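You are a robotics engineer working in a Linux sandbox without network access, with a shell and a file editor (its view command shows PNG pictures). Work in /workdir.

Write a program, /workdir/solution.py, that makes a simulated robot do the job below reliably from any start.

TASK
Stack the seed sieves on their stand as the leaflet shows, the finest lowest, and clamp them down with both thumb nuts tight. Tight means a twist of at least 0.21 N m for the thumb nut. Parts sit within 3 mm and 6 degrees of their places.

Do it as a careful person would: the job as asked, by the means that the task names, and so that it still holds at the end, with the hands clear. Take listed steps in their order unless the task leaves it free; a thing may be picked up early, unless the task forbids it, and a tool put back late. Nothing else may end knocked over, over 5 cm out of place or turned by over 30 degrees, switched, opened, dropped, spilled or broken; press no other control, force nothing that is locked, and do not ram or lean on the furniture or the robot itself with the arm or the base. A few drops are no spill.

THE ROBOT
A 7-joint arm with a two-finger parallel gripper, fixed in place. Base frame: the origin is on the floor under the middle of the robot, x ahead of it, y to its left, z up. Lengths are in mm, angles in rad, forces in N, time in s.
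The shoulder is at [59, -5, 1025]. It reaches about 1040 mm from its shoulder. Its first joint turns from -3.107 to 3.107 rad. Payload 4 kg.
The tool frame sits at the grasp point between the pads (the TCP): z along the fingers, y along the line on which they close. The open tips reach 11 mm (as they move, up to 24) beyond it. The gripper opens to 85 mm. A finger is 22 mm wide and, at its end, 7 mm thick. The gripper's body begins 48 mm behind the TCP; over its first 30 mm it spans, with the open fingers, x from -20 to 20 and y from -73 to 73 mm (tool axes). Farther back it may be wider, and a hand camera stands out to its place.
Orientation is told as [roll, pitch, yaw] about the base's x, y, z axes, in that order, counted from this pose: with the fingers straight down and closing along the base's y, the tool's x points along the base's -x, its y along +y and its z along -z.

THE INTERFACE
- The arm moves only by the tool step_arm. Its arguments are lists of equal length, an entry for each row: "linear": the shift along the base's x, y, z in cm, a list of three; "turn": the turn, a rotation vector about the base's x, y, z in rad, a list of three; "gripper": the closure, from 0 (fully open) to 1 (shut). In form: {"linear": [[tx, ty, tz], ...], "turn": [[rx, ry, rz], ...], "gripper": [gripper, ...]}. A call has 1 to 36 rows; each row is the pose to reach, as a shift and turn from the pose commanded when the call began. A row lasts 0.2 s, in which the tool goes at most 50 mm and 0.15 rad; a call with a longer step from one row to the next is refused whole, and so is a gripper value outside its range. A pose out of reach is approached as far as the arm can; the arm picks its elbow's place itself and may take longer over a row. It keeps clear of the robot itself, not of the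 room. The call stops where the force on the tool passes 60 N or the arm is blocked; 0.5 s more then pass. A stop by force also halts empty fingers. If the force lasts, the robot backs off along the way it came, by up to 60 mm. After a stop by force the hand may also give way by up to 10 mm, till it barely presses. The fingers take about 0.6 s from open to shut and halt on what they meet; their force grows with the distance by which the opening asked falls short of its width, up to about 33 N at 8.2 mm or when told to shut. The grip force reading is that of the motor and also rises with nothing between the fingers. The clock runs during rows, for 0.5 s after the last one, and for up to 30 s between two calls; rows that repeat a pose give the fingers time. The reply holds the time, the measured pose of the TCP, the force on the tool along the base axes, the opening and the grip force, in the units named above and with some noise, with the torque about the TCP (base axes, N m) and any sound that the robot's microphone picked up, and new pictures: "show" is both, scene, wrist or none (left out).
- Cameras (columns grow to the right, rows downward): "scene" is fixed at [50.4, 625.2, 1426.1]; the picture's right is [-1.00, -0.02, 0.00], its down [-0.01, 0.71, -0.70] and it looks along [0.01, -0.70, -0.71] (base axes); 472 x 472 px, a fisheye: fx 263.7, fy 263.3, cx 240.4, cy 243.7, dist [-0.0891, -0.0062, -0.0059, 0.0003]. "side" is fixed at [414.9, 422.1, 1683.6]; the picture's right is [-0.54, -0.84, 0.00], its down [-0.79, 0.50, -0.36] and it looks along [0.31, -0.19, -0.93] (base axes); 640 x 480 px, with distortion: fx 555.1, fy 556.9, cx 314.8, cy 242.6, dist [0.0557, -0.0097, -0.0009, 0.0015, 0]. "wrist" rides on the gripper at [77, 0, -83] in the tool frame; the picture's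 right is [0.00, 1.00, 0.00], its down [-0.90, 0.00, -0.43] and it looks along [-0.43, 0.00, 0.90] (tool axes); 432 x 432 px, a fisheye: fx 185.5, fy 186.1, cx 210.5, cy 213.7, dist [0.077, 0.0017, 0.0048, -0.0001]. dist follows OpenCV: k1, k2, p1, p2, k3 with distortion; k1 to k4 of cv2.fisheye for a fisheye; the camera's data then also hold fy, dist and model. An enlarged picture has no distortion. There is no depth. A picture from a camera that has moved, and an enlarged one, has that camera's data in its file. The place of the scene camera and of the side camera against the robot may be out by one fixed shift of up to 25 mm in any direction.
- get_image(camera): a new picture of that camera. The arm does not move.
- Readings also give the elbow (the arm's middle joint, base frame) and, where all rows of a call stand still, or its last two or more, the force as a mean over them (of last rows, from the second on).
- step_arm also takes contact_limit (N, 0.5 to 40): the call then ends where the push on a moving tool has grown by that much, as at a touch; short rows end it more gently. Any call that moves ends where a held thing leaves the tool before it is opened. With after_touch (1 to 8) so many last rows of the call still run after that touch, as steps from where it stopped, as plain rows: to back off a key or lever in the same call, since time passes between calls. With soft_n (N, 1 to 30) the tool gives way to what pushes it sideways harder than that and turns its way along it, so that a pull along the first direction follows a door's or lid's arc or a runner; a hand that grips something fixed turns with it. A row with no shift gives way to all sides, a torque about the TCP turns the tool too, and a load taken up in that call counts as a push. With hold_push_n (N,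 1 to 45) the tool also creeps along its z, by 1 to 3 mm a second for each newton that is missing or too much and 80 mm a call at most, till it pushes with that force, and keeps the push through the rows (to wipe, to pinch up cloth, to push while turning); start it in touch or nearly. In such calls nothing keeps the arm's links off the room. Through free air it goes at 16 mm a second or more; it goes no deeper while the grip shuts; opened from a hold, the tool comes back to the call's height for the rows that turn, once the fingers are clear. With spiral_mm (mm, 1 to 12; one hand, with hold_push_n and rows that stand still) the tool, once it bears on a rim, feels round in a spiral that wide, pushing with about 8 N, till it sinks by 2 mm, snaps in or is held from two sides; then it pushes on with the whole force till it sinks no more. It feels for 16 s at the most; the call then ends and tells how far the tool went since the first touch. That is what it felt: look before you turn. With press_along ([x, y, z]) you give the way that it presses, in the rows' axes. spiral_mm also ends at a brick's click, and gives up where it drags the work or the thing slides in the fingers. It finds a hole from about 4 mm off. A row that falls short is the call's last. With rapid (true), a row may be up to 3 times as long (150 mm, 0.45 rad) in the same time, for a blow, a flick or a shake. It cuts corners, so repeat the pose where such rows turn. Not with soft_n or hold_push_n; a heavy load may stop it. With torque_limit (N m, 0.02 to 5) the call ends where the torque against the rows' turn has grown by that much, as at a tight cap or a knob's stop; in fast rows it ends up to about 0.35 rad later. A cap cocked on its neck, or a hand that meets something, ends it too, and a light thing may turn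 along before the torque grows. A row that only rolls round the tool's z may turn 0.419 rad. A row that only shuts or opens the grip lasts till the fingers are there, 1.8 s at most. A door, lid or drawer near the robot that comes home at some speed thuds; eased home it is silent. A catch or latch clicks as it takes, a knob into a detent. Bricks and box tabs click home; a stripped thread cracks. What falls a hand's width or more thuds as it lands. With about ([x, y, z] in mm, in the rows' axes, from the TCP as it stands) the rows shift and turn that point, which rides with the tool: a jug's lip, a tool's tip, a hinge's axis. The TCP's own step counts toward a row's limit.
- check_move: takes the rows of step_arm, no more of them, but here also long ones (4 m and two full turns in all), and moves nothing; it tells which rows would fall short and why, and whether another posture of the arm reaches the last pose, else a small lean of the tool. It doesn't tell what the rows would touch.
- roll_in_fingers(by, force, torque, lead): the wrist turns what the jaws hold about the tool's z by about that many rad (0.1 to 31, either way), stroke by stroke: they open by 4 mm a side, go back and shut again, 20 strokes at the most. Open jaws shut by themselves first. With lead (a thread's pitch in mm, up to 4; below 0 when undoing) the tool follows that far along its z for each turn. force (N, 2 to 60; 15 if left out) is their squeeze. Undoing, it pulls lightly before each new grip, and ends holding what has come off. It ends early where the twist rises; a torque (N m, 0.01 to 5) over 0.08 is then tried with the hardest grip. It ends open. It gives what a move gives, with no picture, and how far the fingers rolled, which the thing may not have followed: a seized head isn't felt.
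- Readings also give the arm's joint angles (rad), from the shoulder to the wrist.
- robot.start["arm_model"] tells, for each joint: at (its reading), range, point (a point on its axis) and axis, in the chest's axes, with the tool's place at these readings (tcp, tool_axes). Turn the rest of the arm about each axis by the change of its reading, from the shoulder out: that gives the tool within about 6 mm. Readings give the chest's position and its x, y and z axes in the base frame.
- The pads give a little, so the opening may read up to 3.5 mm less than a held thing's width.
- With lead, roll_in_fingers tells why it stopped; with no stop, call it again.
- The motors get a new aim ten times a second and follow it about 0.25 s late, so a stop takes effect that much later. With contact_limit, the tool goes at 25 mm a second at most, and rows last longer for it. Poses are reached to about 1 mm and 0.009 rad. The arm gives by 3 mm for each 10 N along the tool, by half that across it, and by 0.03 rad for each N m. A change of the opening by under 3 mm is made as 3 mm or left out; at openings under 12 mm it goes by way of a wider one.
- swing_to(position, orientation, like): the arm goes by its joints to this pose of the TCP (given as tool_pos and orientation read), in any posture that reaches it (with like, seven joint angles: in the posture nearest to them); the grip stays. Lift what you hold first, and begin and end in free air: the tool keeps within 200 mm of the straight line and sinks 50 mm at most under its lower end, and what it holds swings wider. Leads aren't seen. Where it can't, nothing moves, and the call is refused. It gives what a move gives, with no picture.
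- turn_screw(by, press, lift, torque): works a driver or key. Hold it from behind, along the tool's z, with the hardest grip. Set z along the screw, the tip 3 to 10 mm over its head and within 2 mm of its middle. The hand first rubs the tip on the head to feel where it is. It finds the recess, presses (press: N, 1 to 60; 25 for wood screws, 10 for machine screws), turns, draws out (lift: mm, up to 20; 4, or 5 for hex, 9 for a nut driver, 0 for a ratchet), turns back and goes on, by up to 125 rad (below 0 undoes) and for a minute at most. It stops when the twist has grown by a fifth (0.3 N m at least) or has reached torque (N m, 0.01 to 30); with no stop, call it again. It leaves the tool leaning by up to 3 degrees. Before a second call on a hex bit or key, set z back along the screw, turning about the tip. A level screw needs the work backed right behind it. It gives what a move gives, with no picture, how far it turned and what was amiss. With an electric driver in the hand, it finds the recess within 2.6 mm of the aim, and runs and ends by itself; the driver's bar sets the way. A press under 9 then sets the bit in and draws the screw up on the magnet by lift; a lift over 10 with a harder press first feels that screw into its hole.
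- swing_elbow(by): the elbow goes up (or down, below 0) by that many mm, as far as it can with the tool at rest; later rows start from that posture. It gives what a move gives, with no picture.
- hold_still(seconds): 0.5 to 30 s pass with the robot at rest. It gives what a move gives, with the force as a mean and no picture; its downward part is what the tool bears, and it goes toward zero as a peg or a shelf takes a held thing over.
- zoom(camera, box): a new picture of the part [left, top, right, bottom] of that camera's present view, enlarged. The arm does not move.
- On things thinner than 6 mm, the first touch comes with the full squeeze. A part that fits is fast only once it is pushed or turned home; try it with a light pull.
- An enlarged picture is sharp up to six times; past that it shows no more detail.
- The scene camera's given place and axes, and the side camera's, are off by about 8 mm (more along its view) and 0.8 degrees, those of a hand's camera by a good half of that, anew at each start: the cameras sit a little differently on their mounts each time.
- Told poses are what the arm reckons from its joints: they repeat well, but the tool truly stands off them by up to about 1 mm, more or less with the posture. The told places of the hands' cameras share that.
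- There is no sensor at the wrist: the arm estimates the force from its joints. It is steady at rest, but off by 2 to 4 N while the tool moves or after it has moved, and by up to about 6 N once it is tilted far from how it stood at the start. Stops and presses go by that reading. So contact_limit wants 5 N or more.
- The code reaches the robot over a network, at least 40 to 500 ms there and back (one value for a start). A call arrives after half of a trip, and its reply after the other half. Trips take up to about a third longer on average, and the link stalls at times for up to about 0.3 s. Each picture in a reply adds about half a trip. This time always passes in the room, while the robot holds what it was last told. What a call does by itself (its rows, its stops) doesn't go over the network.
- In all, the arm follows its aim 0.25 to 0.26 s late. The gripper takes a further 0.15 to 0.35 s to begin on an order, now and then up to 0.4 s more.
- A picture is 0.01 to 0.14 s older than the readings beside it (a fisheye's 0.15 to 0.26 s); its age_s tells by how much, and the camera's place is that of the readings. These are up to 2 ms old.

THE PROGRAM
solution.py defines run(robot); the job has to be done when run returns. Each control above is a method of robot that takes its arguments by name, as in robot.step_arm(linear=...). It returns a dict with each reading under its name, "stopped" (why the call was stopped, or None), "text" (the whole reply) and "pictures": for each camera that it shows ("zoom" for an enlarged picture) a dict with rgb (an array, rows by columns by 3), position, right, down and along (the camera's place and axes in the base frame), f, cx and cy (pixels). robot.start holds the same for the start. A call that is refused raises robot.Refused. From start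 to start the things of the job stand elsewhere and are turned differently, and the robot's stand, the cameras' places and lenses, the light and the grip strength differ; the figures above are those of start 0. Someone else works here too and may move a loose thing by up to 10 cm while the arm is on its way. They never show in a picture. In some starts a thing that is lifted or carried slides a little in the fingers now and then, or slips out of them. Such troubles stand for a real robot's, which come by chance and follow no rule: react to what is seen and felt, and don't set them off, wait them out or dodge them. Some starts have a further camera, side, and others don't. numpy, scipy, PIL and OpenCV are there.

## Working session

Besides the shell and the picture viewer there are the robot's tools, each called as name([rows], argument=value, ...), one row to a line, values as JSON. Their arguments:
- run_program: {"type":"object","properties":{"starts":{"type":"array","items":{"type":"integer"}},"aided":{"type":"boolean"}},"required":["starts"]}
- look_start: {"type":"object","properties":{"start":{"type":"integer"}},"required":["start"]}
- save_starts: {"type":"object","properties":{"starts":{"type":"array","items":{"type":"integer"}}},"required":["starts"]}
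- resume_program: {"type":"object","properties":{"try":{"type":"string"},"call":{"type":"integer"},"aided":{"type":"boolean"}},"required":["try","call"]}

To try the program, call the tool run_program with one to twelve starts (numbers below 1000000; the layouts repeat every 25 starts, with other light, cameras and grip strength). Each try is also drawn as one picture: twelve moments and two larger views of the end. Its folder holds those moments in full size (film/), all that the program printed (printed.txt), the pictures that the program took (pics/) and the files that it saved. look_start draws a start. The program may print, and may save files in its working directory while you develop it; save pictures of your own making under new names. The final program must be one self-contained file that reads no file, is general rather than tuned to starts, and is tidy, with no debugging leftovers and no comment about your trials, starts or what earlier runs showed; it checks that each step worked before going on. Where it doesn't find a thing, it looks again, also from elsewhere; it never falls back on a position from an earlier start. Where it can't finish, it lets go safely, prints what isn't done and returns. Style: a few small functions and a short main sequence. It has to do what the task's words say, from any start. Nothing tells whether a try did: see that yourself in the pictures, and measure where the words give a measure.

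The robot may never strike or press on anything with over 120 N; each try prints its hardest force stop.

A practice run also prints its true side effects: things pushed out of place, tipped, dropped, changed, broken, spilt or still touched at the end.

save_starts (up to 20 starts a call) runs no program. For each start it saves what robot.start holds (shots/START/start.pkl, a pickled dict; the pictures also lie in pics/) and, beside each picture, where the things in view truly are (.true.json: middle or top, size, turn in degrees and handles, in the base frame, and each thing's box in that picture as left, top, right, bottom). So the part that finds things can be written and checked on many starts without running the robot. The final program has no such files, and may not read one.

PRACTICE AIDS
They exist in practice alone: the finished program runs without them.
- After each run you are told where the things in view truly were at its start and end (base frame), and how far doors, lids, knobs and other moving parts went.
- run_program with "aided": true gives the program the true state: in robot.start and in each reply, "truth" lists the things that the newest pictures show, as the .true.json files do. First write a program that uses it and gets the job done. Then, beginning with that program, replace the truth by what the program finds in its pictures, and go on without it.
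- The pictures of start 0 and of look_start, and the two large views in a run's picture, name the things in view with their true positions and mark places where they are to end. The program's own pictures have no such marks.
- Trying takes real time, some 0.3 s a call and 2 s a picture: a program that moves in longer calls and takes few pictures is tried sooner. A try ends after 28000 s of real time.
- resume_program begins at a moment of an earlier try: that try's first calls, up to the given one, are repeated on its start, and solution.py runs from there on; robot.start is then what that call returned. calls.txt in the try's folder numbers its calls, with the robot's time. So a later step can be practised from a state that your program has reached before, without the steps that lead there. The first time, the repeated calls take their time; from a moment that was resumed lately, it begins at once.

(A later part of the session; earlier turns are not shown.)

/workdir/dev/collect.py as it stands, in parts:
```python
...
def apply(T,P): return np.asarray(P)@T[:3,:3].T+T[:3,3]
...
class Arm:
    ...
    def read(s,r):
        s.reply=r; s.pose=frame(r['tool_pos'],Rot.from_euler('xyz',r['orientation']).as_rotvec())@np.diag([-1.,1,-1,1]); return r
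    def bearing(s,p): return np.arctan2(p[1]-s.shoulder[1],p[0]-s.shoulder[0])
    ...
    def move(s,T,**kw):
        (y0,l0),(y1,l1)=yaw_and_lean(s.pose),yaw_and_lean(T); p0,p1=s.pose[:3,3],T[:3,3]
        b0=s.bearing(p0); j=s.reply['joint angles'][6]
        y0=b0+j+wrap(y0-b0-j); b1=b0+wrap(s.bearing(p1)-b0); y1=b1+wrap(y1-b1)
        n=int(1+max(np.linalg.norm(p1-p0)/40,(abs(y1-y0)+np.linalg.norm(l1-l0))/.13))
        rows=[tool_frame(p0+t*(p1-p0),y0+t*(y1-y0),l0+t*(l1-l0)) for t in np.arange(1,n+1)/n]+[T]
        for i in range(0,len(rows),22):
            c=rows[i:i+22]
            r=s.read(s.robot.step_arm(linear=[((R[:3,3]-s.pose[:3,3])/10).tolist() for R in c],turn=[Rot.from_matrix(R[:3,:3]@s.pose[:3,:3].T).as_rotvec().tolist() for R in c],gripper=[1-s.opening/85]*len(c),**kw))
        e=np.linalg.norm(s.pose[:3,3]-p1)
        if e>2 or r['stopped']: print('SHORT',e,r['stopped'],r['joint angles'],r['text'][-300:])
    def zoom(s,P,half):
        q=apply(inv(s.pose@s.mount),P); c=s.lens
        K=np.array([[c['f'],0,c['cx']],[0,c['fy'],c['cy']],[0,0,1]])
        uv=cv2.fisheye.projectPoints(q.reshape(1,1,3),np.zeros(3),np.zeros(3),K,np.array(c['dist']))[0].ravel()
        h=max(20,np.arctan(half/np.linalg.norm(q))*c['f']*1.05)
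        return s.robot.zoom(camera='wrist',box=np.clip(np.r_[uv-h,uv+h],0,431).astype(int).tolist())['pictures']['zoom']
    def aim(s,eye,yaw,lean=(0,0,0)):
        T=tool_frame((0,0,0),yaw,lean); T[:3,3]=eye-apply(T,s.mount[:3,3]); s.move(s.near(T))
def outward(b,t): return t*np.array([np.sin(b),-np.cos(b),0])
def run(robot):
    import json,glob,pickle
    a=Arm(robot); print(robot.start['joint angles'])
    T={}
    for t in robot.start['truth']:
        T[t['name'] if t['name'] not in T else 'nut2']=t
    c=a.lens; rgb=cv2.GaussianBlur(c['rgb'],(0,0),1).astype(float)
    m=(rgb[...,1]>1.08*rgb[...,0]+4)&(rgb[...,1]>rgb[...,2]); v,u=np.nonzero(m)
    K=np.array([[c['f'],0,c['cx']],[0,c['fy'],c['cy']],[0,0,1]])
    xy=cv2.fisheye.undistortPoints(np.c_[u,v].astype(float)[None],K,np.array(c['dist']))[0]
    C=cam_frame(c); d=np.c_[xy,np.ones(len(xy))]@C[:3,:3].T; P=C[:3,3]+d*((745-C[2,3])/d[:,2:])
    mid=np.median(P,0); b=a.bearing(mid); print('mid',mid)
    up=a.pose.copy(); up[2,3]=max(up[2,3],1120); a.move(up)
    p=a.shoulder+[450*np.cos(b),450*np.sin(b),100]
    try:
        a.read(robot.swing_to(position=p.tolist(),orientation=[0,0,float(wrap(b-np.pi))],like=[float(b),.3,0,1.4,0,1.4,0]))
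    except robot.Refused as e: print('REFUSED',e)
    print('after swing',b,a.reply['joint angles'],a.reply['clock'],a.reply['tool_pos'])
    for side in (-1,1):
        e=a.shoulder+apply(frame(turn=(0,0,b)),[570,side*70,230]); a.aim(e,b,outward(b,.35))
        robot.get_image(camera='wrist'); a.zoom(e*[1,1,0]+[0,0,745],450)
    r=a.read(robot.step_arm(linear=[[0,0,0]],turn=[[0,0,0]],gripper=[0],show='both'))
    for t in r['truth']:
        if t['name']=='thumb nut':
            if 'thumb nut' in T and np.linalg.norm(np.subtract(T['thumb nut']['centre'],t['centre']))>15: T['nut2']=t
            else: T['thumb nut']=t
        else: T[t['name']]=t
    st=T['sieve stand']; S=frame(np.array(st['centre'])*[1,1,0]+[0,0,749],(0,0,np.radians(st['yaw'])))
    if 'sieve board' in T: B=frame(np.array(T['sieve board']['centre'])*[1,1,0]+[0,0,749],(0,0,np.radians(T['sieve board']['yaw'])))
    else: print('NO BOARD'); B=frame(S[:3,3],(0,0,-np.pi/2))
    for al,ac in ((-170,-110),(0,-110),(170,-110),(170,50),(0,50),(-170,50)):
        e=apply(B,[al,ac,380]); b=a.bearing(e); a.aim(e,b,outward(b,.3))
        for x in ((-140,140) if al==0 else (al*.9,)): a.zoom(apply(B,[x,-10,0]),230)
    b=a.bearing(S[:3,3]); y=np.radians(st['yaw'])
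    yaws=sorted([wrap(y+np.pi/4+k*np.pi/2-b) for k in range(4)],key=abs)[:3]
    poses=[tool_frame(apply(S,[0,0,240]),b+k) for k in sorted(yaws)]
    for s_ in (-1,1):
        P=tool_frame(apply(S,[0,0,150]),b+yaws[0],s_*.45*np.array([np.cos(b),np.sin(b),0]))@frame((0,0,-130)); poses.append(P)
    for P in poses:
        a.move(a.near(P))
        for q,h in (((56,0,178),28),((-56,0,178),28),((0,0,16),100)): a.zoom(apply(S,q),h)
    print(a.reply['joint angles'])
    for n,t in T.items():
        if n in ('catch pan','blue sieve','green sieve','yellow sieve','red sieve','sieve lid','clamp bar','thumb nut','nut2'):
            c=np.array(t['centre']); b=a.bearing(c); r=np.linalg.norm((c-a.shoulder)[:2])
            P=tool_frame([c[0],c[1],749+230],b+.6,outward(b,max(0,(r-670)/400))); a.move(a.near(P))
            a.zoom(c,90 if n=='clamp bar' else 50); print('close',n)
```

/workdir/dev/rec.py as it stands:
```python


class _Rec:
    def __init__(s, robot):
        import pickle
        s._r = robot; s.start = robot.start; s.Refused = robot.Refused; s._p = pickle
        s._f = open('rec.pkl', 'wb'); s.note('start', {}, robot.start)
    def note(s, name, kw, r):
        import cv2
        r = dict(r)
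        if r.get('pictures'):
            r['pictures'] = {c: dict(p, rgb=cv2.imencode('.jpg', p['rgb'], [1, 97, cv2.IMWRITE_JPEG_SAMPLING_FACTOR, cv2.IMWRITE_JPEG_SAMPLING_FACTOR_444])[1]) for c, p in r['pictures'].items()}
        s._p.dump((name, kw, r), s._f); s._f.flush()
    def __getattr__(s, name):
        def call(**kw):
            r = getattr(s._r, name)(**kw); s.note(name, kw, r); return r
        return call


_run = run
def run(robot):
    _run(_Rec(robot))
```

View /workdir/pics/a.png

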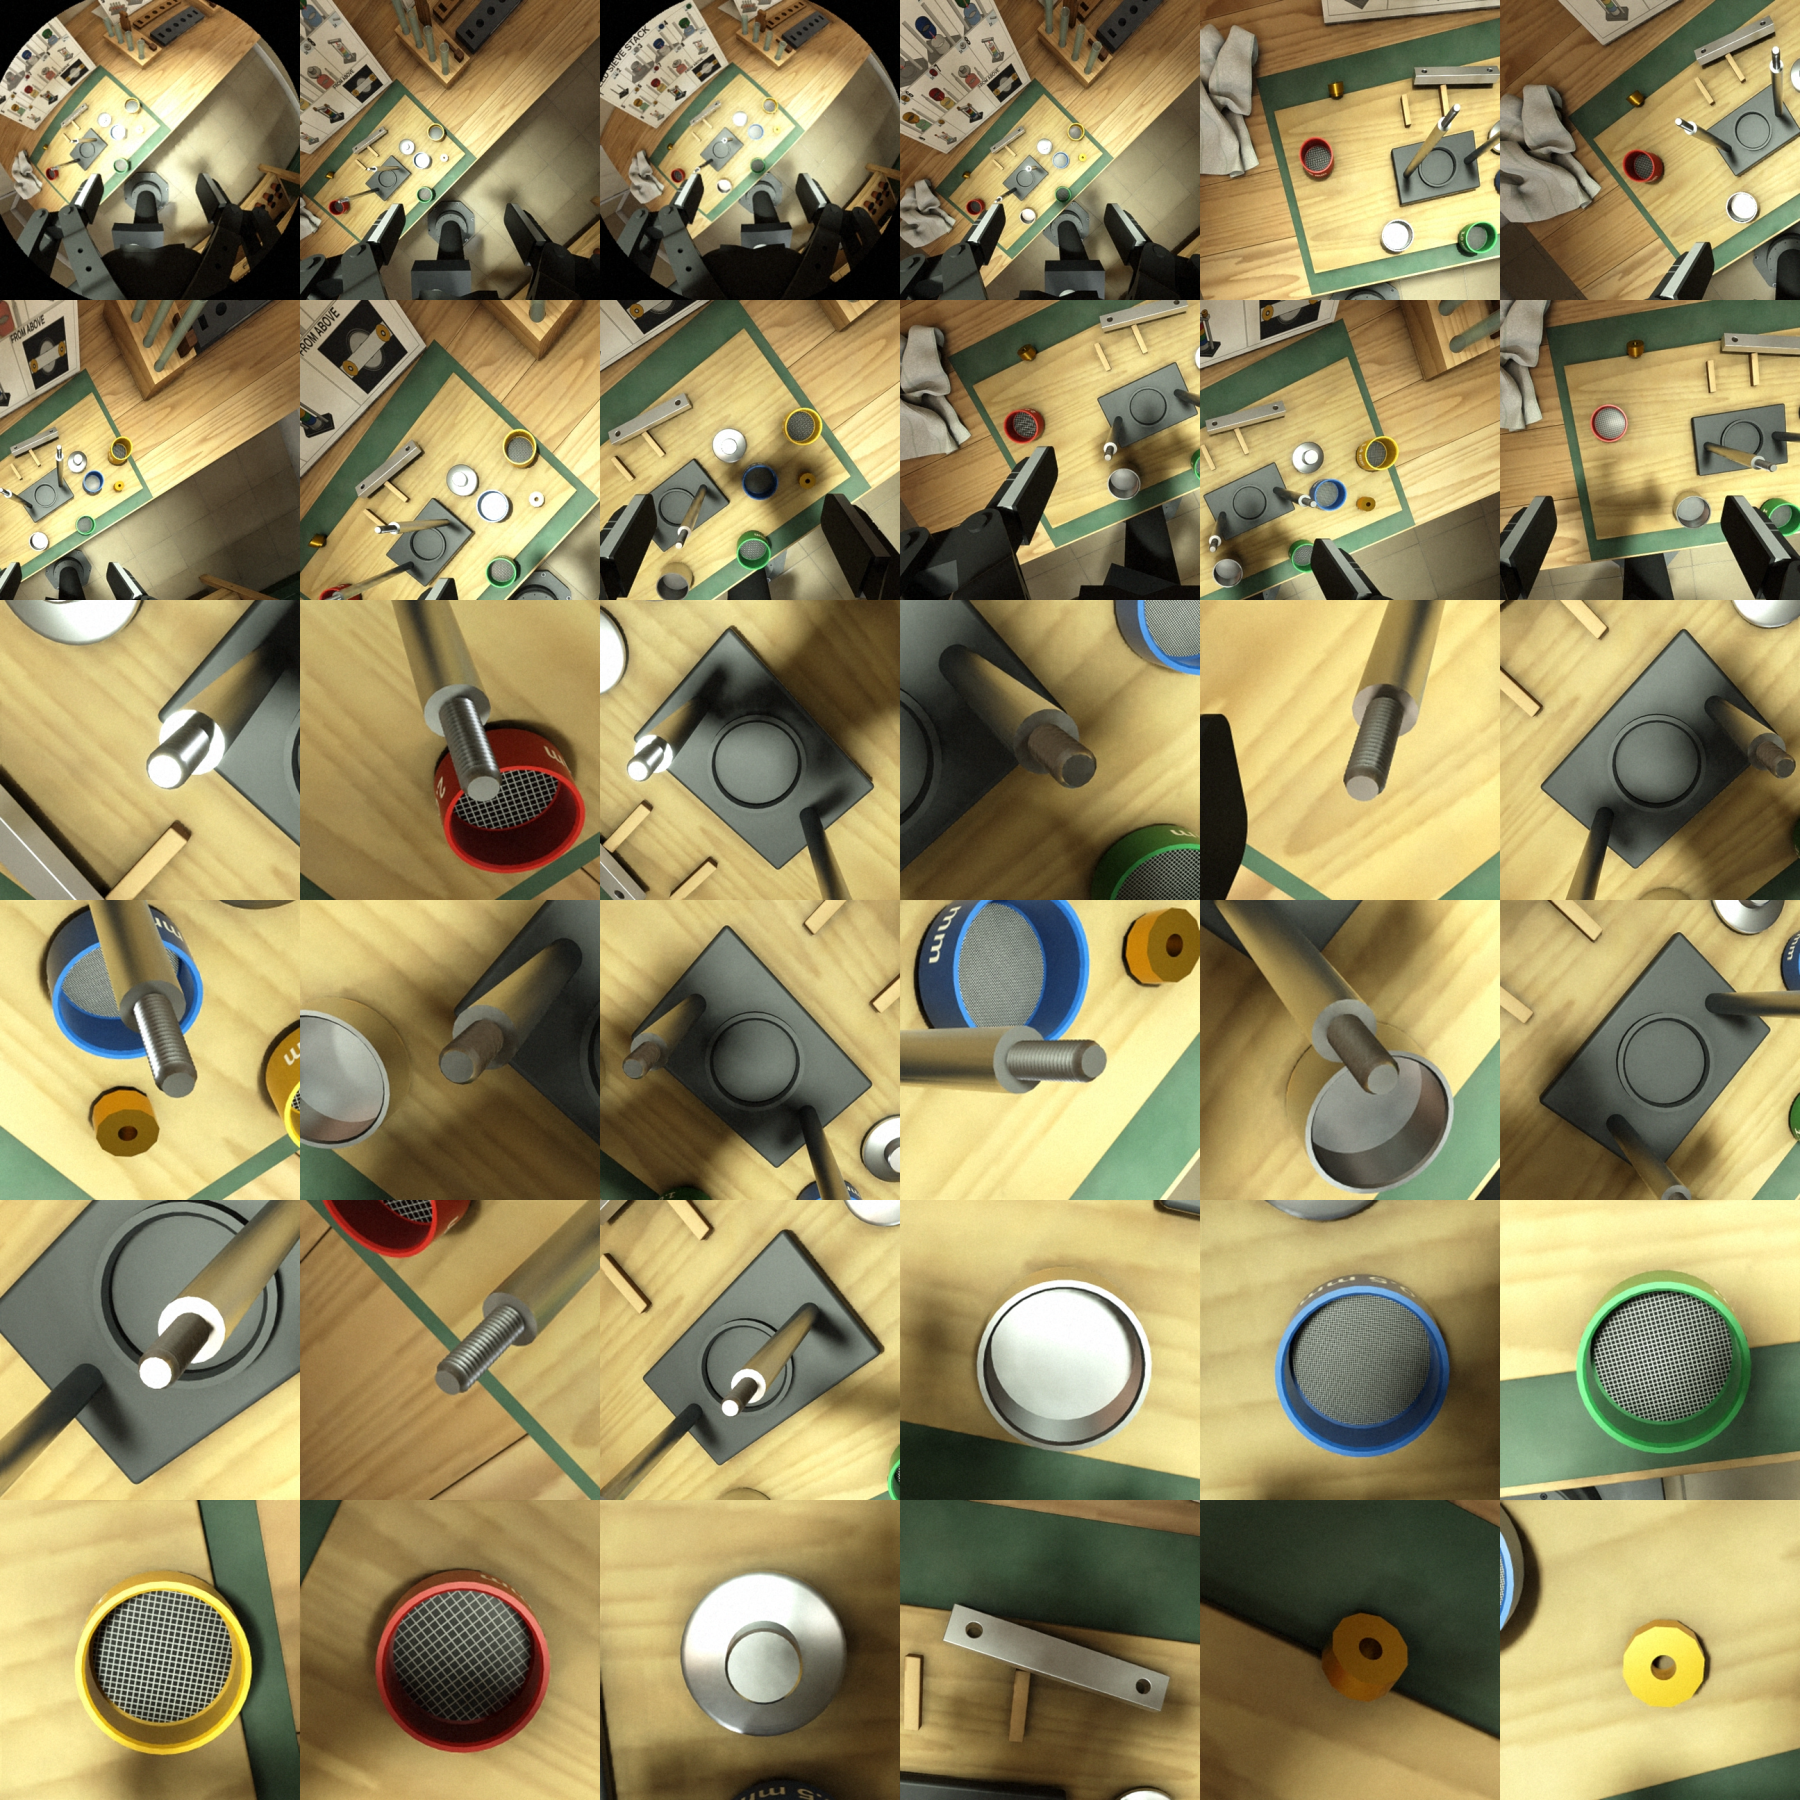

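```bash
cd /workdir; python3 - <<'E'
s=open('dev/collect.py').read()
a=s.index("    for al,ac in ((-170"); b=s.index("    b=a.bearing(S[:3,3])")
s=s[:a]+"""    for al,ac in ((-120,-100),(120,-100),(120,40),(-120,40)):
        e=apply(B,[al,ac,400]); b=a.bearing(e); a.aim(e,b,outward(b,.15))
        for x in (-195,0,195):
            for y in (-100,100): a.zoom(apply(B,[x,y,0]),135)
"""+s[b:]
s=s.replace("mid=np.median(P,0); b=a.bearing(mid)","P=P[d[:,2]<-.3]; cells=np.unique((P//20),axis=0)*20; mid=np.median(cells,0); b=a.bearing(mid)")
s=s.replace("a.zoom(e*[1,1,0]+[0,0,745],450)","a.zoom(e*[1,1,0]+[0,0,745],420)")
s=s.replace("; print('close',n)","")
open('dev/collect.py','w').write(s)
E
cat dev/collect.py dev/rec.py > solution.py
```

```text
(no output)
```

run_program(starts=[50,51,52,53,54,55,56,57,58,59,60,61], aided=true)

```text
start 50: the program ran to its end; ended at 82 s after 75 calls; force stops 0; side effects: none; picture: runs/014_start50/film.png
truly, at the start (base frame, mm): sieve stand middle [679.0, 240.0, 842.0], turned -90.0 degrees; catch pan middle [622.0, 385.0, 764.0], turned -63.0 degrees; blue sieve middle [659.0, -15.0, 764.0], turned 154.0 degrees; green sieve middle [797.0, 446.0, 764.0], turned 29.0 degrees; yellow sieve middle [577.0, 231.0, 764.0], turned 178.0 degrees; red sieve middle [772.0, 361.0, 764.0], turned 96.0 degrees; sieve lid middle [709.0, 105.0, 761.0], turned -90.0 degrees; clamp bar middle [781.0, 15.0, 755.0], turned -82.0 degrees; thumb nut middle [519.0, 424.0, 749.0], turned -55.0 degrees; thumb nut middle [576.0, 134.0, 757.0], turned -136.0 degrees; clear tube middle [776.0, -175.0, 806.0], turned -90.0 degrees; walnut peg middle [798.0, -235.0, 790.0], turned -90.0 degrees; clear tube middle [836.0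, -175.0, 806.0], turned -90.0 degrees; clear tube middle [896.0, -175.0, 806.0], turned -90.0 degrees
truly, at the end (base frame, mm): sieve stand middle [679.0, 240.0, 842.0], turned -90.0 degrees; catch pan middle [622.0, 385.0, 764.0], turned -63.0 degrees; blue sieve middle [659.0, -15.0, 764.0], turned 154.0 degrees; green sieve middle [797.0, 446.0, 764.0], turned 29.0 degrees; yellow sieve middle [577.0, 231.0, 764.0], turned 178.0 degrees; red sieve middle [772.0, 361.0, 764.0], turned 96.0 degrees; sieve lid middle [709.0, 105.0, 761.0], turned -90.0 degrees; clamp bar middle [781.0, 15.0, 755.0], turned -82.0 degrees; thumb nut middle [519.0, 424.0, 749.0], turned -55.0 degrees; thumb nut middle [576.0, 134.0, 757.0], turned -136.0 degrees; sieve board middle [689.0, 240.0, 750.0], turned -90.0 degrees; clear tube middle [776.0, -175.0, 806.0], turned -90.0 degrees; clear tube middle [836.0, -175.0, 806.0], turned -90.0 degrees
[0.028, 0.494, 0.703, 1.361, -0.318, 1.396, -2.47]
mid [800. 110. 740.]
after swing 0.14741622133579566 [0.124, 0.33, -0.03, 1.206, 0.007, 1.606, -0.007] 9.6 [505.1, 66.3, 1124.6]
[0.052, 1.098, -0.332, 0.244, -0.159, 1.894, 0.525]

start 51: the program ran to its end; ended at 66 s after 75 calls; force stops 0; side effects: none; picture: runs/014_start51/film.png
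truly, at the start (base frame, mm): sieve stand middle [679.0, 140.0, 842.0], turned -90.0 degrees; catch pan middle [604.0, 275.0, 764.0], turned -90.0 degrees; blue sieve middle [749.0, -50.0, 764.0], turned 170.0 degrees; green sieve middle [600.0, 376.0, 764.0], turned 27.0 degrees; yellow sieve middle [612.0, 13.0, 764.0], turned -179.0 degrees; red sieve middle [751.0, 348.0, 764.0], turned -154.0 degrees; sieve lid middle [638.0, -75.0, 761.0], turned 135.0 degrees; clamp bar middle [789.0, 140.0, 765.0], turned -90.0 degrees; thumb nut middle [570.0, 139.0, 757.0], turned 93.0 degrees; thumb nut middle [772.0, 36.0, 757.0], turned -172.0 degrees
truly, at the end (base frame, mm): sieve stand middle [679.0, 140.0, 842.0], turned -90.0 degrees; catch pan middle [604.0, 275.0, 764.0], turned -90.0 degrees; blue sieve middle [749.0, -50.0, 764.0], turned 170.0 degrees; green sieve middle [600.0, 376.0, 764.0], turned 27.0 degrees; yellow sieve middle [612.0, 13.0, 764.0], turned -179.0 degrees; red sieve middle [751.0, 348.0, 764.0], turned -154.0 degrees; sieve lid middle [638.0, -75.0, 761.0], turned 135.0 degrees; clamp bar middle [789.0, 140.0, 765.0], turned -90.0 degrees; thumb nut middle [570.0, 139.0, 757.0], turned 93.0 degrees; thumb nut middle [772.0, 36.0, 757.0], turned -172.0 degrees; sieve board middle [689.0, 140.0, 750.0], turned -90.0 degrees; sieve leaflet middle [1025.0, 152.0, 873.0], turned -95.0 degrees; clear tube middle [776.0, -275.0, 806.0], turned -90.0 degrees; clear tube middle [836.0, -275.0, 806.0], turned -90.0 degrees; clear tube middle [896.0, -275.0, 806.0], turned -90.0 degrees; clear tube middle [956.0, -275.0, 806.0], turned -90.0 degrees
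[0.941, 0.312, -0.01, 1.625, 0.003, 1.204, 2.187]
mid [520. 240. 740.]
after swing 0.48114733115946384 [0.475, 0.33, 0.002, 1.206, -0.007, 1.606, 0.009] 8.4 [459.3, 207.8, 1124.8]
NO BOARD
[-0.113, 1.005, -0.215, 0.438, -0.264, 1.805, 0.728]
SHORT 2.0639767440550303 None [0.033, 0.625, 0.021, 1.192, -0.016, 1.319, 0.614] 1, 0.22, 0.06]
grip_width: 85.2
grasp_force: 0.1
joint angles: [0.033, 0.625, 0.021, 1.192, -0.016, 1.319, 0.614]
elbow: [306.9, 3.1, 1366.0]
joints allow a turn about the tool's z of: [4.189, -2.967]
chest position: [0.1, -0.1, 1024.8]
chest axes: [[1.0, 0.0, 0.0], [0.0, 1.0, 0.0], [0.0, 0.0, 1.0]]

start 52: the program ran to its end; ended at 71 s after 75 calls; force stops 0; side effects: none; picture: runs/014_start52/film.png
truly, at the start (base frame, mm): sieve stand middle [629.0, 140.0, 842.0], turned -90.0 degrees; catch pan middle [528.0, 220.0, 764.0], turned -84.0 degrees; blue sieve middle [613.0, -94.0, 764.0], turned 32.0 degrees; green sieve middle [570.0, 370.0, 764.0], turned 140.0 degrees; yellow sieve middle [554.0, 5.0, 764.0], turned -90.0 degrees; red sieve middle [639.0, 265.0, 764.0], turned -159.0 degrees; sieve lid middle [652.0, -5.0, 761.0], turned 87.0 degrees; clamp bar middle [777.0, 319.0, 755.0], turned 112.0 degrees; thumb nut middle [521.0, 158.0, 757.0], turned -9.0 degrees; thumb nut middle [524.0, -90.0, 757.0], turned -87.0 degrees; sieve board middle [639.0, 140.0, 750.0], turned -90.0 degrees
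truly, at the end (base frame, mm): sieve stand middle [629.0, 140.0, 842.0], turned -90.0 degrees; catch pan middle [528.0, 220.0, 764.0], turned -84.0 degrees; blue sieve middle [613.0, -94.0, 764.0], turned 32.0 degrees; green sieve middle [570.0, 370.0, 764.0], turned 140.0 degrees; yellow sieve middle [554.0, 5.0, 764.0], turned -90.0 degrees; red sieve middle [639.0, 265.0, 764.0], turned -159.0 degrees; sieve lid middle [652.0, -5.0, 761.0], turned 87.0 degrees; clamp bar middle [777.0, 319.0, 755.0], turned 112.0 degrees; thumb nut middle [521.0, 158.0, 757.0], turned -9.0 degrees; thumb nut middle [524.0, -90.0, 757.0], turned -87.0 degrees; clear tube middle [726.0, -275.0, 806.0], turned -90.0 degrees; sieve board middle [639.0, 140.0, 750.0], turned -90.0 degrees; clear tube middle [786.0, -275.0, 806.0], turned -90.0 degrees; walnut peg middle [748.0, -335.0, 790.0], turned -90.0 degrees; clear tube middle [846.0, -275.0, 806.0], turned -90.0 degrees
[0.0, 0.326, -0.672, 1.606, 0.209, 1.283, 2.435]
mid [480. 180. 740.]
after swing 0.4050929183686856 [0.387, 0.328, -0.026, 1.21, 0.01, 1.604, -0.005] 9.3 [473.2, 177.5, 1124.6]
[-0.161, 0.813, -0.222, 0.84, -0.276, 1.607, 0.787]

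start 53: the program ran to its end; ended at 68 s after 75 calls; force stops 0; side effects: none; picture: runs/014_start53/film.png
truly, at the start (base frame, mm): sieve stand middle [629.0, 140.0, 842.0], turned -90.0 degrees; catch pan middle [554.0, 275.0, 764.0], turned -90.0 degrees; blue sieve middle [638.0, -105.0, 764.0], turned -66.0 degrees; green sieve middle [586.0, 420.0, 762.0], turned 11.0 degrees; yellow sieve middle [532.0, 195.0, 764.0], turned 178.0 degrees; red sieve middle [715.0, 310.0, 764.0], turned -178.0 degrees; sieve lid middle [640.0, -6.0, 761.0], turned 126.0 degrees; clamp bar middle [763.0, 45.0, 760.0], turned -104.0 degrees; thumb nut middle [494.0, 404.0, 757.0], turned -112.0 degrees; thumb nut middle [561.0, -100.0, 757.0], turned 100.0 degrees; sieve board middle [639.0, 140.0, 750.0], turned -90.0 degrees
truly, at the end (base frame, mm): sieve stand middle [629.0, 140.0, 842.0], turned -90.0 degrees; catch pan middle [554.0, 275.0, 764.0], turned -90.0 degrees; blue sieve middle [638.0, -105.0, 764.0], turned -66.0 degrees; green sieve middle [586.0, 420.0, 762.0], turned 11.0 degrees; yellow sieve middle [532.0, 195.0, 764.0], turned 178.0 degrees; red sieve middle [715.0, 310.0, 764.0], turned -178.0 degrees; sieve lid middle [640.0, -6.0, 761.0], turned 126.0 degrees; clamp bar middle [763.0, 45.0, 760.0], turned -104.0 degrees; thumb nut middle [494.0, 404.0, 757.0], turned -112.0 degrees; thumb nut middle [561.0, -100.0, 757.0], turned 100.0 degrees; clear tube middle [726.0, -275.0, 806.0], turned -90.0 degrees; clear tube middle [786.0, -275.0, 806.0], turned -90.0 degrees; sieve board middle [639.0, 140.0, 750.0], turned -90.0 degrees; walnut peg middle [748.0, -335.0, 790.0], turned -90.0 degrees; clear tube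 middle [846.0, -275.0, 806.0], turned -90.0 degrees; oak upright middle [876.0, -335.0, 821.0], turned -90.0 degrees
[0.855, 0.288, 0.003, 1.597, -0.002, 1.255, 2.288]
mid [460. 200. 740.]
after swing 0.4633474889617978 [0.478, 0.328, 0.03, 1.206, -0.012, 1.607, 0.014] 8.7 [462.4, 201.6, 1124.8]
[-0.154, 0.813, -0.204, 0.834, -0.29, 1.614, 0.794]

start 54: the program ran to its end; ended at 78 s after 75 calls; force stops 0; side effects: none; picture: runs/014_start54/film.png
truly, at the start (base frame, mm): sieve stand middle [629.0, 140.0, 842.0], turned -90.0 degrees; catch pan middle [611.0, 285.0, 764.0], turned -177.0 degrees; blue sieve middle [723.0, -59.0, 764.0], turned 34.0 degrees; green sieve middle [491.0, 98.0, 764.0], turned -178.0 degrees; yellow sieve middle [571.0, -3.0, 764.0], turned -157.0 degrees; red sieve middle [719.0, 309.0, 764.0], turned -114.0 degrees; sieve lid middle [531.0, 240.0, 761.0], turned 11.0 degrees; clamp bar middle [761.0, 150.0, 763.0], turned -62.0 degrees; thumb nut middle [486.0, 370.0, 757.0], turned -49.0 degrees; thumb nut middle [573.0, -73.0, 757.0], turned -157.0 degrees
truly, at the end (base frame, mm): sieve stand middle [629.0, 140.0, 842.0], turned -90.0 degrees; catch pan middle [611.0, 285.0, 764.0], turned -177.0 degrees; blue sieve middle [723.0, -59.0, 764.0], turned 34.0 degrees; green sieve middle [491.0, 98.0, 764.0], turned -178.0 degrees; yellow sieve middle [571.0, -3.0, 764.0], turned -157.0 degrees; red sieve middle [719.0, 309.0, 764.0], turned -114.0 degrees; sieve lid middle [531.0, 240.0, 761.0], turned 11.0 degrees; clamp bar middle [761.0, 150.0, 763.0], turned -62.0 degrees; thumb nut middle [486.0, 370.0, 757.0], turned -49.0 degrees; thumb nut middle [573.0, -73.0, 757.0], turned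 -157.0 degrees; clear tube middle [726.0, -275.0, 806.0], turned -90.0 degrees; sieve board middle [639.0, 140.0, 750.0], turned -90.0 degrees; clear tube middle [786.0, -275.0, 806.0], turned -90.0 degrees; walnut peg middle [748.0, -335.0, 790.0], turned -90.0 degrees; clear tube middle [846.0, -275.0, 806.0], turned -90.0 degrees; clear tube middle [906.0, -275.0, 806.0], turned -90.0 degrees
[0.698, 0.356, 0.005, 1.239, -0.002, 1.546, 2.449]
mid [480. 180. 740.]
after swing 0.40480559672572547 [0.419, 0.326, 0.026, 1.21, -0.009, 1.604, 0.012] 9.0 [473.6, 177.1, 1125.1]
[-0.161, 0.82, -0.222, 0.827, -0.278, 1.62, 0.785]

start 55: the program ran to its end; ended at 71 s after 75 calls; force stops 0; side effects: none; picture: runs/014_start55/film.png
truly, at the start (base frame, mm): sieve stand middle [556.0, 115.0, 842.0], turned 180.0 degrees; catch pan middle [498.0, 276.0, 764.0], turned -90.0 degrees; blue sieve middle [630.0, -94.0, 764.0], turned -123.0 degrees; green sieve middle [539.0, 408.0, 764.0], turned 85.0 degrees; yellow sieve middle [498.0, 6.0, 764.0], turned -90.0 degrees; red sieve middle [611.0, 314.0, 764.0], turned 4.0 degrees; sieve lid middle [603.0, 6.0, 761.0], turned -90.0 degrees; clamp bar middle [440.0, 59.0, 755.0], turned -94.0 degrees; thumb nut middle [620.0, 404.0, 757.0], turned 33.0 degrees; thumb nut middle [507.0, -51.0, 757.0], turned -96.0 degrees; sieve board middle [583.0, 141.0, 750.0], turned -90.0 degrees
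truly, at the end (base frame, mm): sieve stand middle [556.0, 115.0, 842.0], turned 180.0 degrees; catch pan middle [498.0, 276.0, 764.0], turned -90.0 degrees; blue sieve middle [630.0, -94.0, 764.0], turned -123.0 degrees; green sieve middle [539.0, 408.0, 764.0], turned 85.0 degrees; yellow sieve middle [498.0, 6.0, 764.0], turned -90.0 degrees; red sieve middle [611.0, 314.0, 764.0], turned 4.0 degrees; sieve lid middle [603.0, 6.0, 761.0], turned -90.0 degrees; clamp bar middle [440.0, 59.0, 755.0], turned -94.0 degrees; thumb nut middle [620.0, 404.0, 757.0], turned 33.0 degrees; thumb nut middle [507.0, -51.0, 757.0], turned -96.0 degrees; sieve board middle [583.0, 141.0, 750.0], turned -90.0 degrees; clear tube middle [676.0, -275.0, 806.0], turned -90.0 degrees; clear tube middle [736.0, -275.0, 806.0], turned -90.0 degrees; walnut peg middle [698.0, -335.0, 790.0], turned -90.0 degrees; clear tube middle [796.0, -275.0, 806.0], turned -90.0 degrees
[0.0, 0.323, -0.665, 1.597, 0.204, 1.293, 2.445]
mid [520. 180. 740.]
after swing 0.37306150620190454 [0.36, 0.33, -0.021, 1.204, 0.009, 1.607, -0.003] 9.3 [479.1, 164.2, 1125.1]
[-0.223, 0.616, -0.171, 1.204, -0.328, 1.477, 0.922]

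start 56: the program ran to its end; ended at 68 s after 75 calls; force stops 0; side effects: none; picture: runs/014_start56/film.png
truly, at the start (base frame, mm): sieve stand middle [679.0, 40.0, 842.0], turned -90.0 degrees; catch pan middle [574.0, 136.0, 764.0], turned 121.0 degrees; blue sieve middle [681.0, -179.0, 764.0], turned 90.0 degrees; green sieve middle [707.0, 303.0, 764.0], turned 85.0 degrees; yellow sieve middle [581.0, -94.0, 764.0], turned 57.0 degrees; red sieve middle [687.0, 187.0, 764.0], turned -84.0 degrees; sieve lid middle [692.0, -101.0, 761.0], turned 85.0 degrees; clamp bar middle [825.0, 74.0, 761.0], turned -92.0 degrees; thumb nut middle [839.0, 180.0, 757.0], turned 115.0 degrees; thumb nut middle [575.0, -17.0, 757.0], turned -172.0 degrees
truly, at the end (base frame, mm): sieve stand middle [679.0, 40.0, 842.0], turned -90.0 degrees; catch pan middle [574.0, 136.0, 764.0], turned 121.0 degrees; blue sieve middle [681.0, -179.0, 764.0], turned 90.0 degrees; green sieve middle [707.0, 303.0, 764.0], turned 85.0 degrees; yellow sieve middle [581.0, -94.0, 764.0], turned 57.0 degrees; red sieve middle [687.0, 187.0, 764.0], turned -84.0 degrees; sieve lid middle [692.0, -101.0, 761.0], turned 85.0 degrees; clamp bar middle [825.0, 74.0, 761.0], turned -92.0 degrees; thumb nut middle [839.0, 180.0, 757.0], turned 115.0 degrees; thumb nut middle [575.0, -17.0, 757.0], turned -172.0 degrees; sieve board middle [689.0, 40.0, 750.0], turned -90.0 degrees; clear tube middle [776.0, -375.0, 806.0], turned -90.0 degrees
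[0.089, 0.243, -0.606, 1.442, 0.138, 1.499, 2.452]
mid [540. 120. 740.]
after swing 0.24502769234824084 [0.218, 0.333, -0.042, 1.199, 0.017, 1.611, -0.009] 8.8 [496.8, 109.7, 1124.9]
NO BOARD
[-0.307, 0.946, -0.269, 0.579, -0.23, 1.73, 0.904]

start 57: the program ran to its end; ended at 76 s after 75 calls; force stops 0; side effects: none; picture: runs/014_start57/film.png
truly, at the start (base frame, mm): sieve stand middle [561.0, 26.0, 842.0], turned 156.0 degrees; catch pan middle [490.0, 152.0, 764.0], turned 162.0 degrees; blue sieve middle [670.0, -181.0, 764.0], turned 83.0 degrees; green sieve middle [737.0, 169.0, 764.0], turned 107.0 degrees; yellow sieve middle [495.0, -175.0, 764.0], turned -108.0 degrees; red sieve middle [654.0, 229.0, 764.0], turned 178.0 degrees; sieve lid middle [609.0, -95.0, 761.0], turned -90.0 degrees; clamp bar middle [689.0, 40.0, 765.0], turned -90.0 degrees; thumb nut middle [598.0, 318.0, 754.0], turned -72.0 degrees; thumb nut middle [566.0, -179.0, 757.0], turned 152.0 degrees; sieve board middle [589.0, 40.0, 750.0], turned -90.0 degrees
truly, at the end (base frame, mm): sieve stand middle [561.0, 26.0, 842.0], turned 156.0 degrees; catch pan middle [490.0, 152.0, 764.0], turned 162.0 degrees; blue sieve middle [670.0, -181.0, 764.0], turned 83.0 degrees; green sieve middle [737.0, 169.0, 764.0], turned 107.0 degrees; yellow sieve middle [495.0, -175.0, 764.0], turned -108.0 degrees; red sieve middle [654.0, 229.0, 764.0], turned 178.0 degrees; sieve lid middle [609.0, -95.0, 761.0], turned -90.0 degrees; clamp bar middle [689.0, 40.0, 765.0], turned -90.0 degrees; thumb nut middle [598.0, 318.0, 754.0], turned -72.0 degrees; thumb nut middle [566.0, -179.0, 757.0], turned 152.0 degrees; clear tube middle [676.0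, -375.0, 806.0], turned -90.0 degrees; clear tube middle [736.0, -375.0, 806.0], turned -90.0 degrees; sieve board middle [589.0, 40.0, 750.0], turned -90.0 degrees; walnut peg middle [698.0, -435.0, 790.0], turned -90.0 degrees; clear tube middle [796.0, -375.0, 806.0], turned -90.0 degrees; clear tube middle [856.0, -375.0, 806.0], turned -90.0 degrees
[-0.721, 0.445, -1.124, 1.604, 0.408, 1.353, 2.686]
mid [480.  60. 740.]
after swing 0.14189705460416394 [0.134, 0.328, -0.005, 1.206, 0.0, 1.606, 0.005] 10.1 [505.4, 64.1, 1124.7]
[-0.377, 0.593, -0.112, 1.237, -0.365, 1.475, 0.716]

start 58: the program ran to its end; ended at 64 s after 75 calls; force stops 0; side effects: none; picture: runs/014_start58/film.png
truly, at the start (base frame, mm): sieve stand middle [729.0, 40.0, 842.0], turned -90.0 degrees; catch pan middle [654.0, 175.0, 764.0], turned -90.0 degrees; blue sieve middle [738.0, -194.0, 764.0], turned -157.0 degrees; green sieve middle [574.0, 253.0, 762.0], turned 77.0 degrees; yellow sieve middle [630.0, -44.0, 764.0], turned -166.0 degrees; red sieve middle [737.0, 181.0, 764.0], turned -54.0 degrees; sieve lid middle [759.0, -95.0, 761.0], turned -90.0 degrees; clamp bar middle [872.0, 125.0, 762.0], turned -111.0 degrees; thumb nut middle [740.0, 325.0, 749.0], turned -111.0 degrees; thumb nut middle [662.0, -121.0, 757.0], turned -72.0 degrees; sieve board middle [739.0, 40.0, 750.0], turned -90.0 degrees
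truly, at the end (base frame, mm): sieve stand middle [729.0, 40.0, 842.0], turned -90.0 degrees; catch pan middle [654.0, 175.0, 764.0], turned -90.0 degrees; blue sieve middle [738.0, -194.0, 764.0], turned -157.0 degrees; green sieve middle [574.0, 253.0, 762.0], turned 77.0 degrees; yellow sieve middle [630.0, -44.0, 764.0], turned -166.0 degrees; red sieve middle [737.0, 181.0, 764.0], turned -54.0 degrees; sieve lid middle [759.0, -95.0, 761.0], turned -90.0 degrees; clamp bar middle [872.0, 125.0, 762.0], turned -111.0 degrees; thumb nut middle [740.0, 325.0, 749.0], turned -111.0 degrees; thumb nut middle [662.0, -121.0, 757.0], turned -72.0 degrees; sieve board middle [739.0, 40.0, 750.0], turned -90.0 degrees; clear tube middle [826.0, -375.0, 806.0], turned -90.0 degrees; clear tube middle [886.0, -375.0, 806.0], turned -90.0 degrees; walnut peg middle [848.0, -435.0, 790.0], turned -90.0 degrees; clear tube middle [946.0, -375.0, 806.0], turned -90.0 degrees
[-0.035, 0.49, -0.714, 1.445, 0.323, 1.326, 2.443]
mid [560. 100. 740.]
after swing 0.19735710570646575 [0.182, 0.33, -0.014, 1.204, 0.002, 1.609, 0.002] 9.3 [501.5, 88.0, 1125.1]
[-0.243, 1.089, -0.204, 0.253, -0.271, 1.89, 0.852]

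start 59: the program ran to its end; ended at 84 s after 77 calls; force stops 0; side effects: none; picture: runs/014_start59/film.png
truly, at the start (base frame, mm): sieve stand middle [573.0, 109.0, 842.0], turned 165.0 degrees; catch pan middle [499.0, 225.0, 764.0], turned -91.0 degrees; blue sieve middle [547.0, -162.0, 764.0], turned 131.0 degrees; green sieve middle [458.0, 308.0, 764.0], turned -38.0 degrees; yellow sieve middle [504.0, -74.0, 764.0], turned -176.0 degrees; red sieve middle [644.0, 263.0, 764.0], turned -165.0 degrees; sieve lid middle [601.0, -46.0, 761.0], turned -91.0 degrees; clamp bar middle [683.0, 88.0, 765.0], turned -91.0 degrees; thumb nut middle [432.0, 177.0, 757.0], turned -143.0 degrees; thumb nut middle [663.0, -76.0, 757.0], turned 165.0 degrees; sieve board middle [583.0, 89.0, 750.0], turned -91.0 degrees; clear tube middle [676.0, -325.0, 806.0], turned -90.0 degrees
truly, at the end (base frame, mm): sieve stand middle [573.0, 109.0, 842.0], turned 165.0 degrees; catch pan middle [499.0, 225.0, 764.0], turned -91.0 degrees; blue sieve middle [547.0, -162.0, 764.0], turned 131.0 degrees; green sieve middle [458.0, 308.0, 764.0], turned -38.0 degrees; yellow sieve middle [504.0, -74.0, 764.0], turned -176.0 degrees; red sieve middle [644.0, 263.0, 764.0], turned -165.0 degrees; sieve lid middle [601.0, -46.0, 761.0], turned -91.0 degrees; clamp bar middle [683.0, 88.0, 765.0], turned -91.0 degrees; thumb nut middle [432.0, 177.0, 757.0], turned -143.0 degrees; thumb nut middle [663.0, -76.0, 757.0], turned 165.0 degrees; sieve board middle [583.0, 89.0, 750.0], turned -91.0 degrees; clear tube middle [676.0, -325.0, 806.0], turned -90.0 degrees; clear tube middle [736.0, -325.0, 806.0], turned -90.0 degrees; sieve leaflet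 middle [924.0, 29.0, 873.0], turned -87.0 degrees; clear tube middle [796.0, -325.0, 806.0], turned -90.0 degrees; clear tube middle [856.0, -325.0, 806.0], turned -90.0 degrees
[2.236, -0.826, 1.459, 1.553, 0.824, 1.663, 2.412]
mid [420.  60. 740.]
after swing 0.16514867741462683 [0.176, 0.328, 0.019, 1.204, -0.003, 1.607, 0.005] 21.6 [504.1, 73.7, 1125.2]
[-0.248, 0.654, -0.201, 1.14, -0.318, 1.496, 0.646]

start 60: the program ran to its end; ended at 83 s after 75 calls; force stops 0; side effects: none; picture: runs/014_start60/film.png
truly, at the start (base frame, mm): sieve stand middle [679.0, 140.0, 842.0], turned -90.0 degrees; catch pan middle [653.0, 309.0, 764.0], turned 121.0 degrees; blue sieve middle [746.0, -114.0, 764.0], turned 144.0 degrees; green sieve middle [542.0, 130.0, 764.0], turned 29.0 degrees; yellow sieve middle [603.0, -75.0, 764.0], turned 69.0 degrees; red sieve middle [753.0, 263.0, 764.0], turned -10.0 degrees; sieve lid middle [739.0, 15.0, 761.0], turned -159.0 degrees; clamp bar middle [824.0, 84.0, 761.0], turned -90.0 degrees; thumb nut middle [579.0, 419.0, 754.0], turned 144.0 degrees; thumb nut middle [759.0, 141.0, 757.0], turned -9.0 degrees; clear tube middle [776.0, -275.0, 806.0], turned -90.0 degrees; walnut peg middle [798.0, -335.0, 790.0], turned -90.0 degrees
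truly, at the end (base frame, mm): sieve stand middle [679.0, 140.0, 842.0], turned -90.0 degrees; catch pan middle [653.0, 309.0, 764.0], turned 121.0 degrees; blue sieve middle [746.0, -114.0, 764.0], turned 144.0 degrees; green sieve middle [542.0, 130.0, 764.0], turned 29.0 degrees; yellow sieve middle [603.0, -75.0, 764.0], turned 69.0 degrees; red sieve middle [753.0, 263.0, 764.0], turned -10.0 degrees; sieve lid middle [739.0, 15.0, 761.0], turned -159.0 degrees; clamp bar middle [824.0, 84.0, 761.0], turned -90.0 degrees; thumb nut middle [579.0, 419.0, 754.0], turned 144.0 degrees; thumb nut middle [759.0, 141.0, 757.0], turned -9.0 degrees; sieve board middle [689.0, 140.0, 750.0], turned -90.0 degrees; sieve leaflet middle [1048.0, 150.0, 873.0], turned -101.0 degrees
[-0.562, 0.407, 0.202, 1.41, -0.082, 1.333, -2.374]
mid [560. -80. 740.]
after swing -0.15846024830388494 [-0.159, 0.33, 0.003, 1.206, -0.002, 1.607, 0.005] 9.3 [504.4, -71.0, 1124.7]
[-0.152, 1.016, -0.421, 0.447, -0.089, 1.784, 0.677]

start 61: the program ran to its end; ended at 72 s after 75 calls; force stops 0; side effects: none; picture: runs/014_start61/film.png
truly, at the start (base frame, mm): sieve stand middle [641.0, 242.0, 842.0], turned -90.0 degrees; catch pan middle [586.0, 373.0, 764.0], turned 164.0 degrees; blue sieve middle [639.0, 17.0, 764.0], turned -21.0 degrees; green sieve middle [660.0, 495.0, 764.0], turned 164.0 degrees; yellow sieve middle [543.0, 271.0, 764.0], turned -1.0 degrees; red sieve middle [702.0, 404.0, 764.0], turned -179.0 degrees; sieve lid middle [670.0, 107.0, 761.0], turned -90.0 degrees; clamp bar middle [790.0, 236.0, 755.0], turned -92.0 degrees; thumb nut middle [487.0, 455.0, 753.0], turned -16.0 degrees; thumb nut middle [569.0, 40.0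, 757.0], turned -150.0 degrees; sieve board middle [651.0, 242.0, 750.0], turned -90.0 degrees
truly, at the end (base frame, mm): sieve stand middle [641.0, 242.0, 842.0], turned -90.0 degrees; catch pan middle [586.0, 373.0, 764.0], turned 164.0 degrees; blue sieve middle [639.0, 17.0, 764.0], turned -21.0 degrees; green sieve middle [660.0, 495.0, 764.0], turned 164.0 degrees; yellow sieve middle [543.0, 271.0, 764.0], turned -1.0 degrees; red sieve middle [702.0, 404.0, 764.0], turned -179.0 degrees; sieve lid middle [670.0, 107.0, 761.0], turned -90.0 degrees; clamp bar middle [790.0, 236.0, 755.0], turned -92.0 degrees; thumb nut middle [487.0, 455.0, 753.0], turned -16.0 degrees; thumb nut middle [569.0, 40.0, 757.0], turned -150.0 degrees; sieve board middle [651.0, 242.0, 750.0], turned -90.0 degrees; clear tube middle [726.0, -175.0, 806.0], turned -90.0 degrees; clear tube middle [786.0, -175.0, 806.0], turned -90.0 degrees; walnut peg middle [748.0, -235.0, 790.0], turned -90.0 degrees; clear tube middle [846.0, -175.0, 806.0], turned -90.0 degrees; clear tube middle [906.0, -175.0, 806.0], turned -90.0 degrees
[0.658, 0.335, -0.138, 1.454, 0.045, 1.354, 2.342]
mid [480. 240. 740.]
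after swing 0.5187615974749071 [0.511, 0.33, -0.005, 1.204, -0.002, 1.609, 0.005] 8.8 [450.6, 223.0, 1124.9]
[0.038, 0.976, -0.253, 0.508, -0.239, 1.761, 0.559]
```

```bash
cd /workdir; sed -i "s/; print(robot.start\['joint angles'\])//; s/; print('mid',mid)//; /print('after swing'/d; /^    print(a.reply\['joint angles'\])/d; s/,r\['text'\]\[-300:\]//" dev/collect.py; cat dev/collect.py dev/rec.py > solution.py; grep -n print dev/collect.py
```

```text
37:        if e>2 or r['stopped']: print('SHORT',e,r['stopped'],r['joint angles'])
63:    except robot.Refused as e: print('REFUSED',e)
75:    else: print('NO BOARD'); B=frame(S[:3,3],(0,0,-np.pi/2))
```

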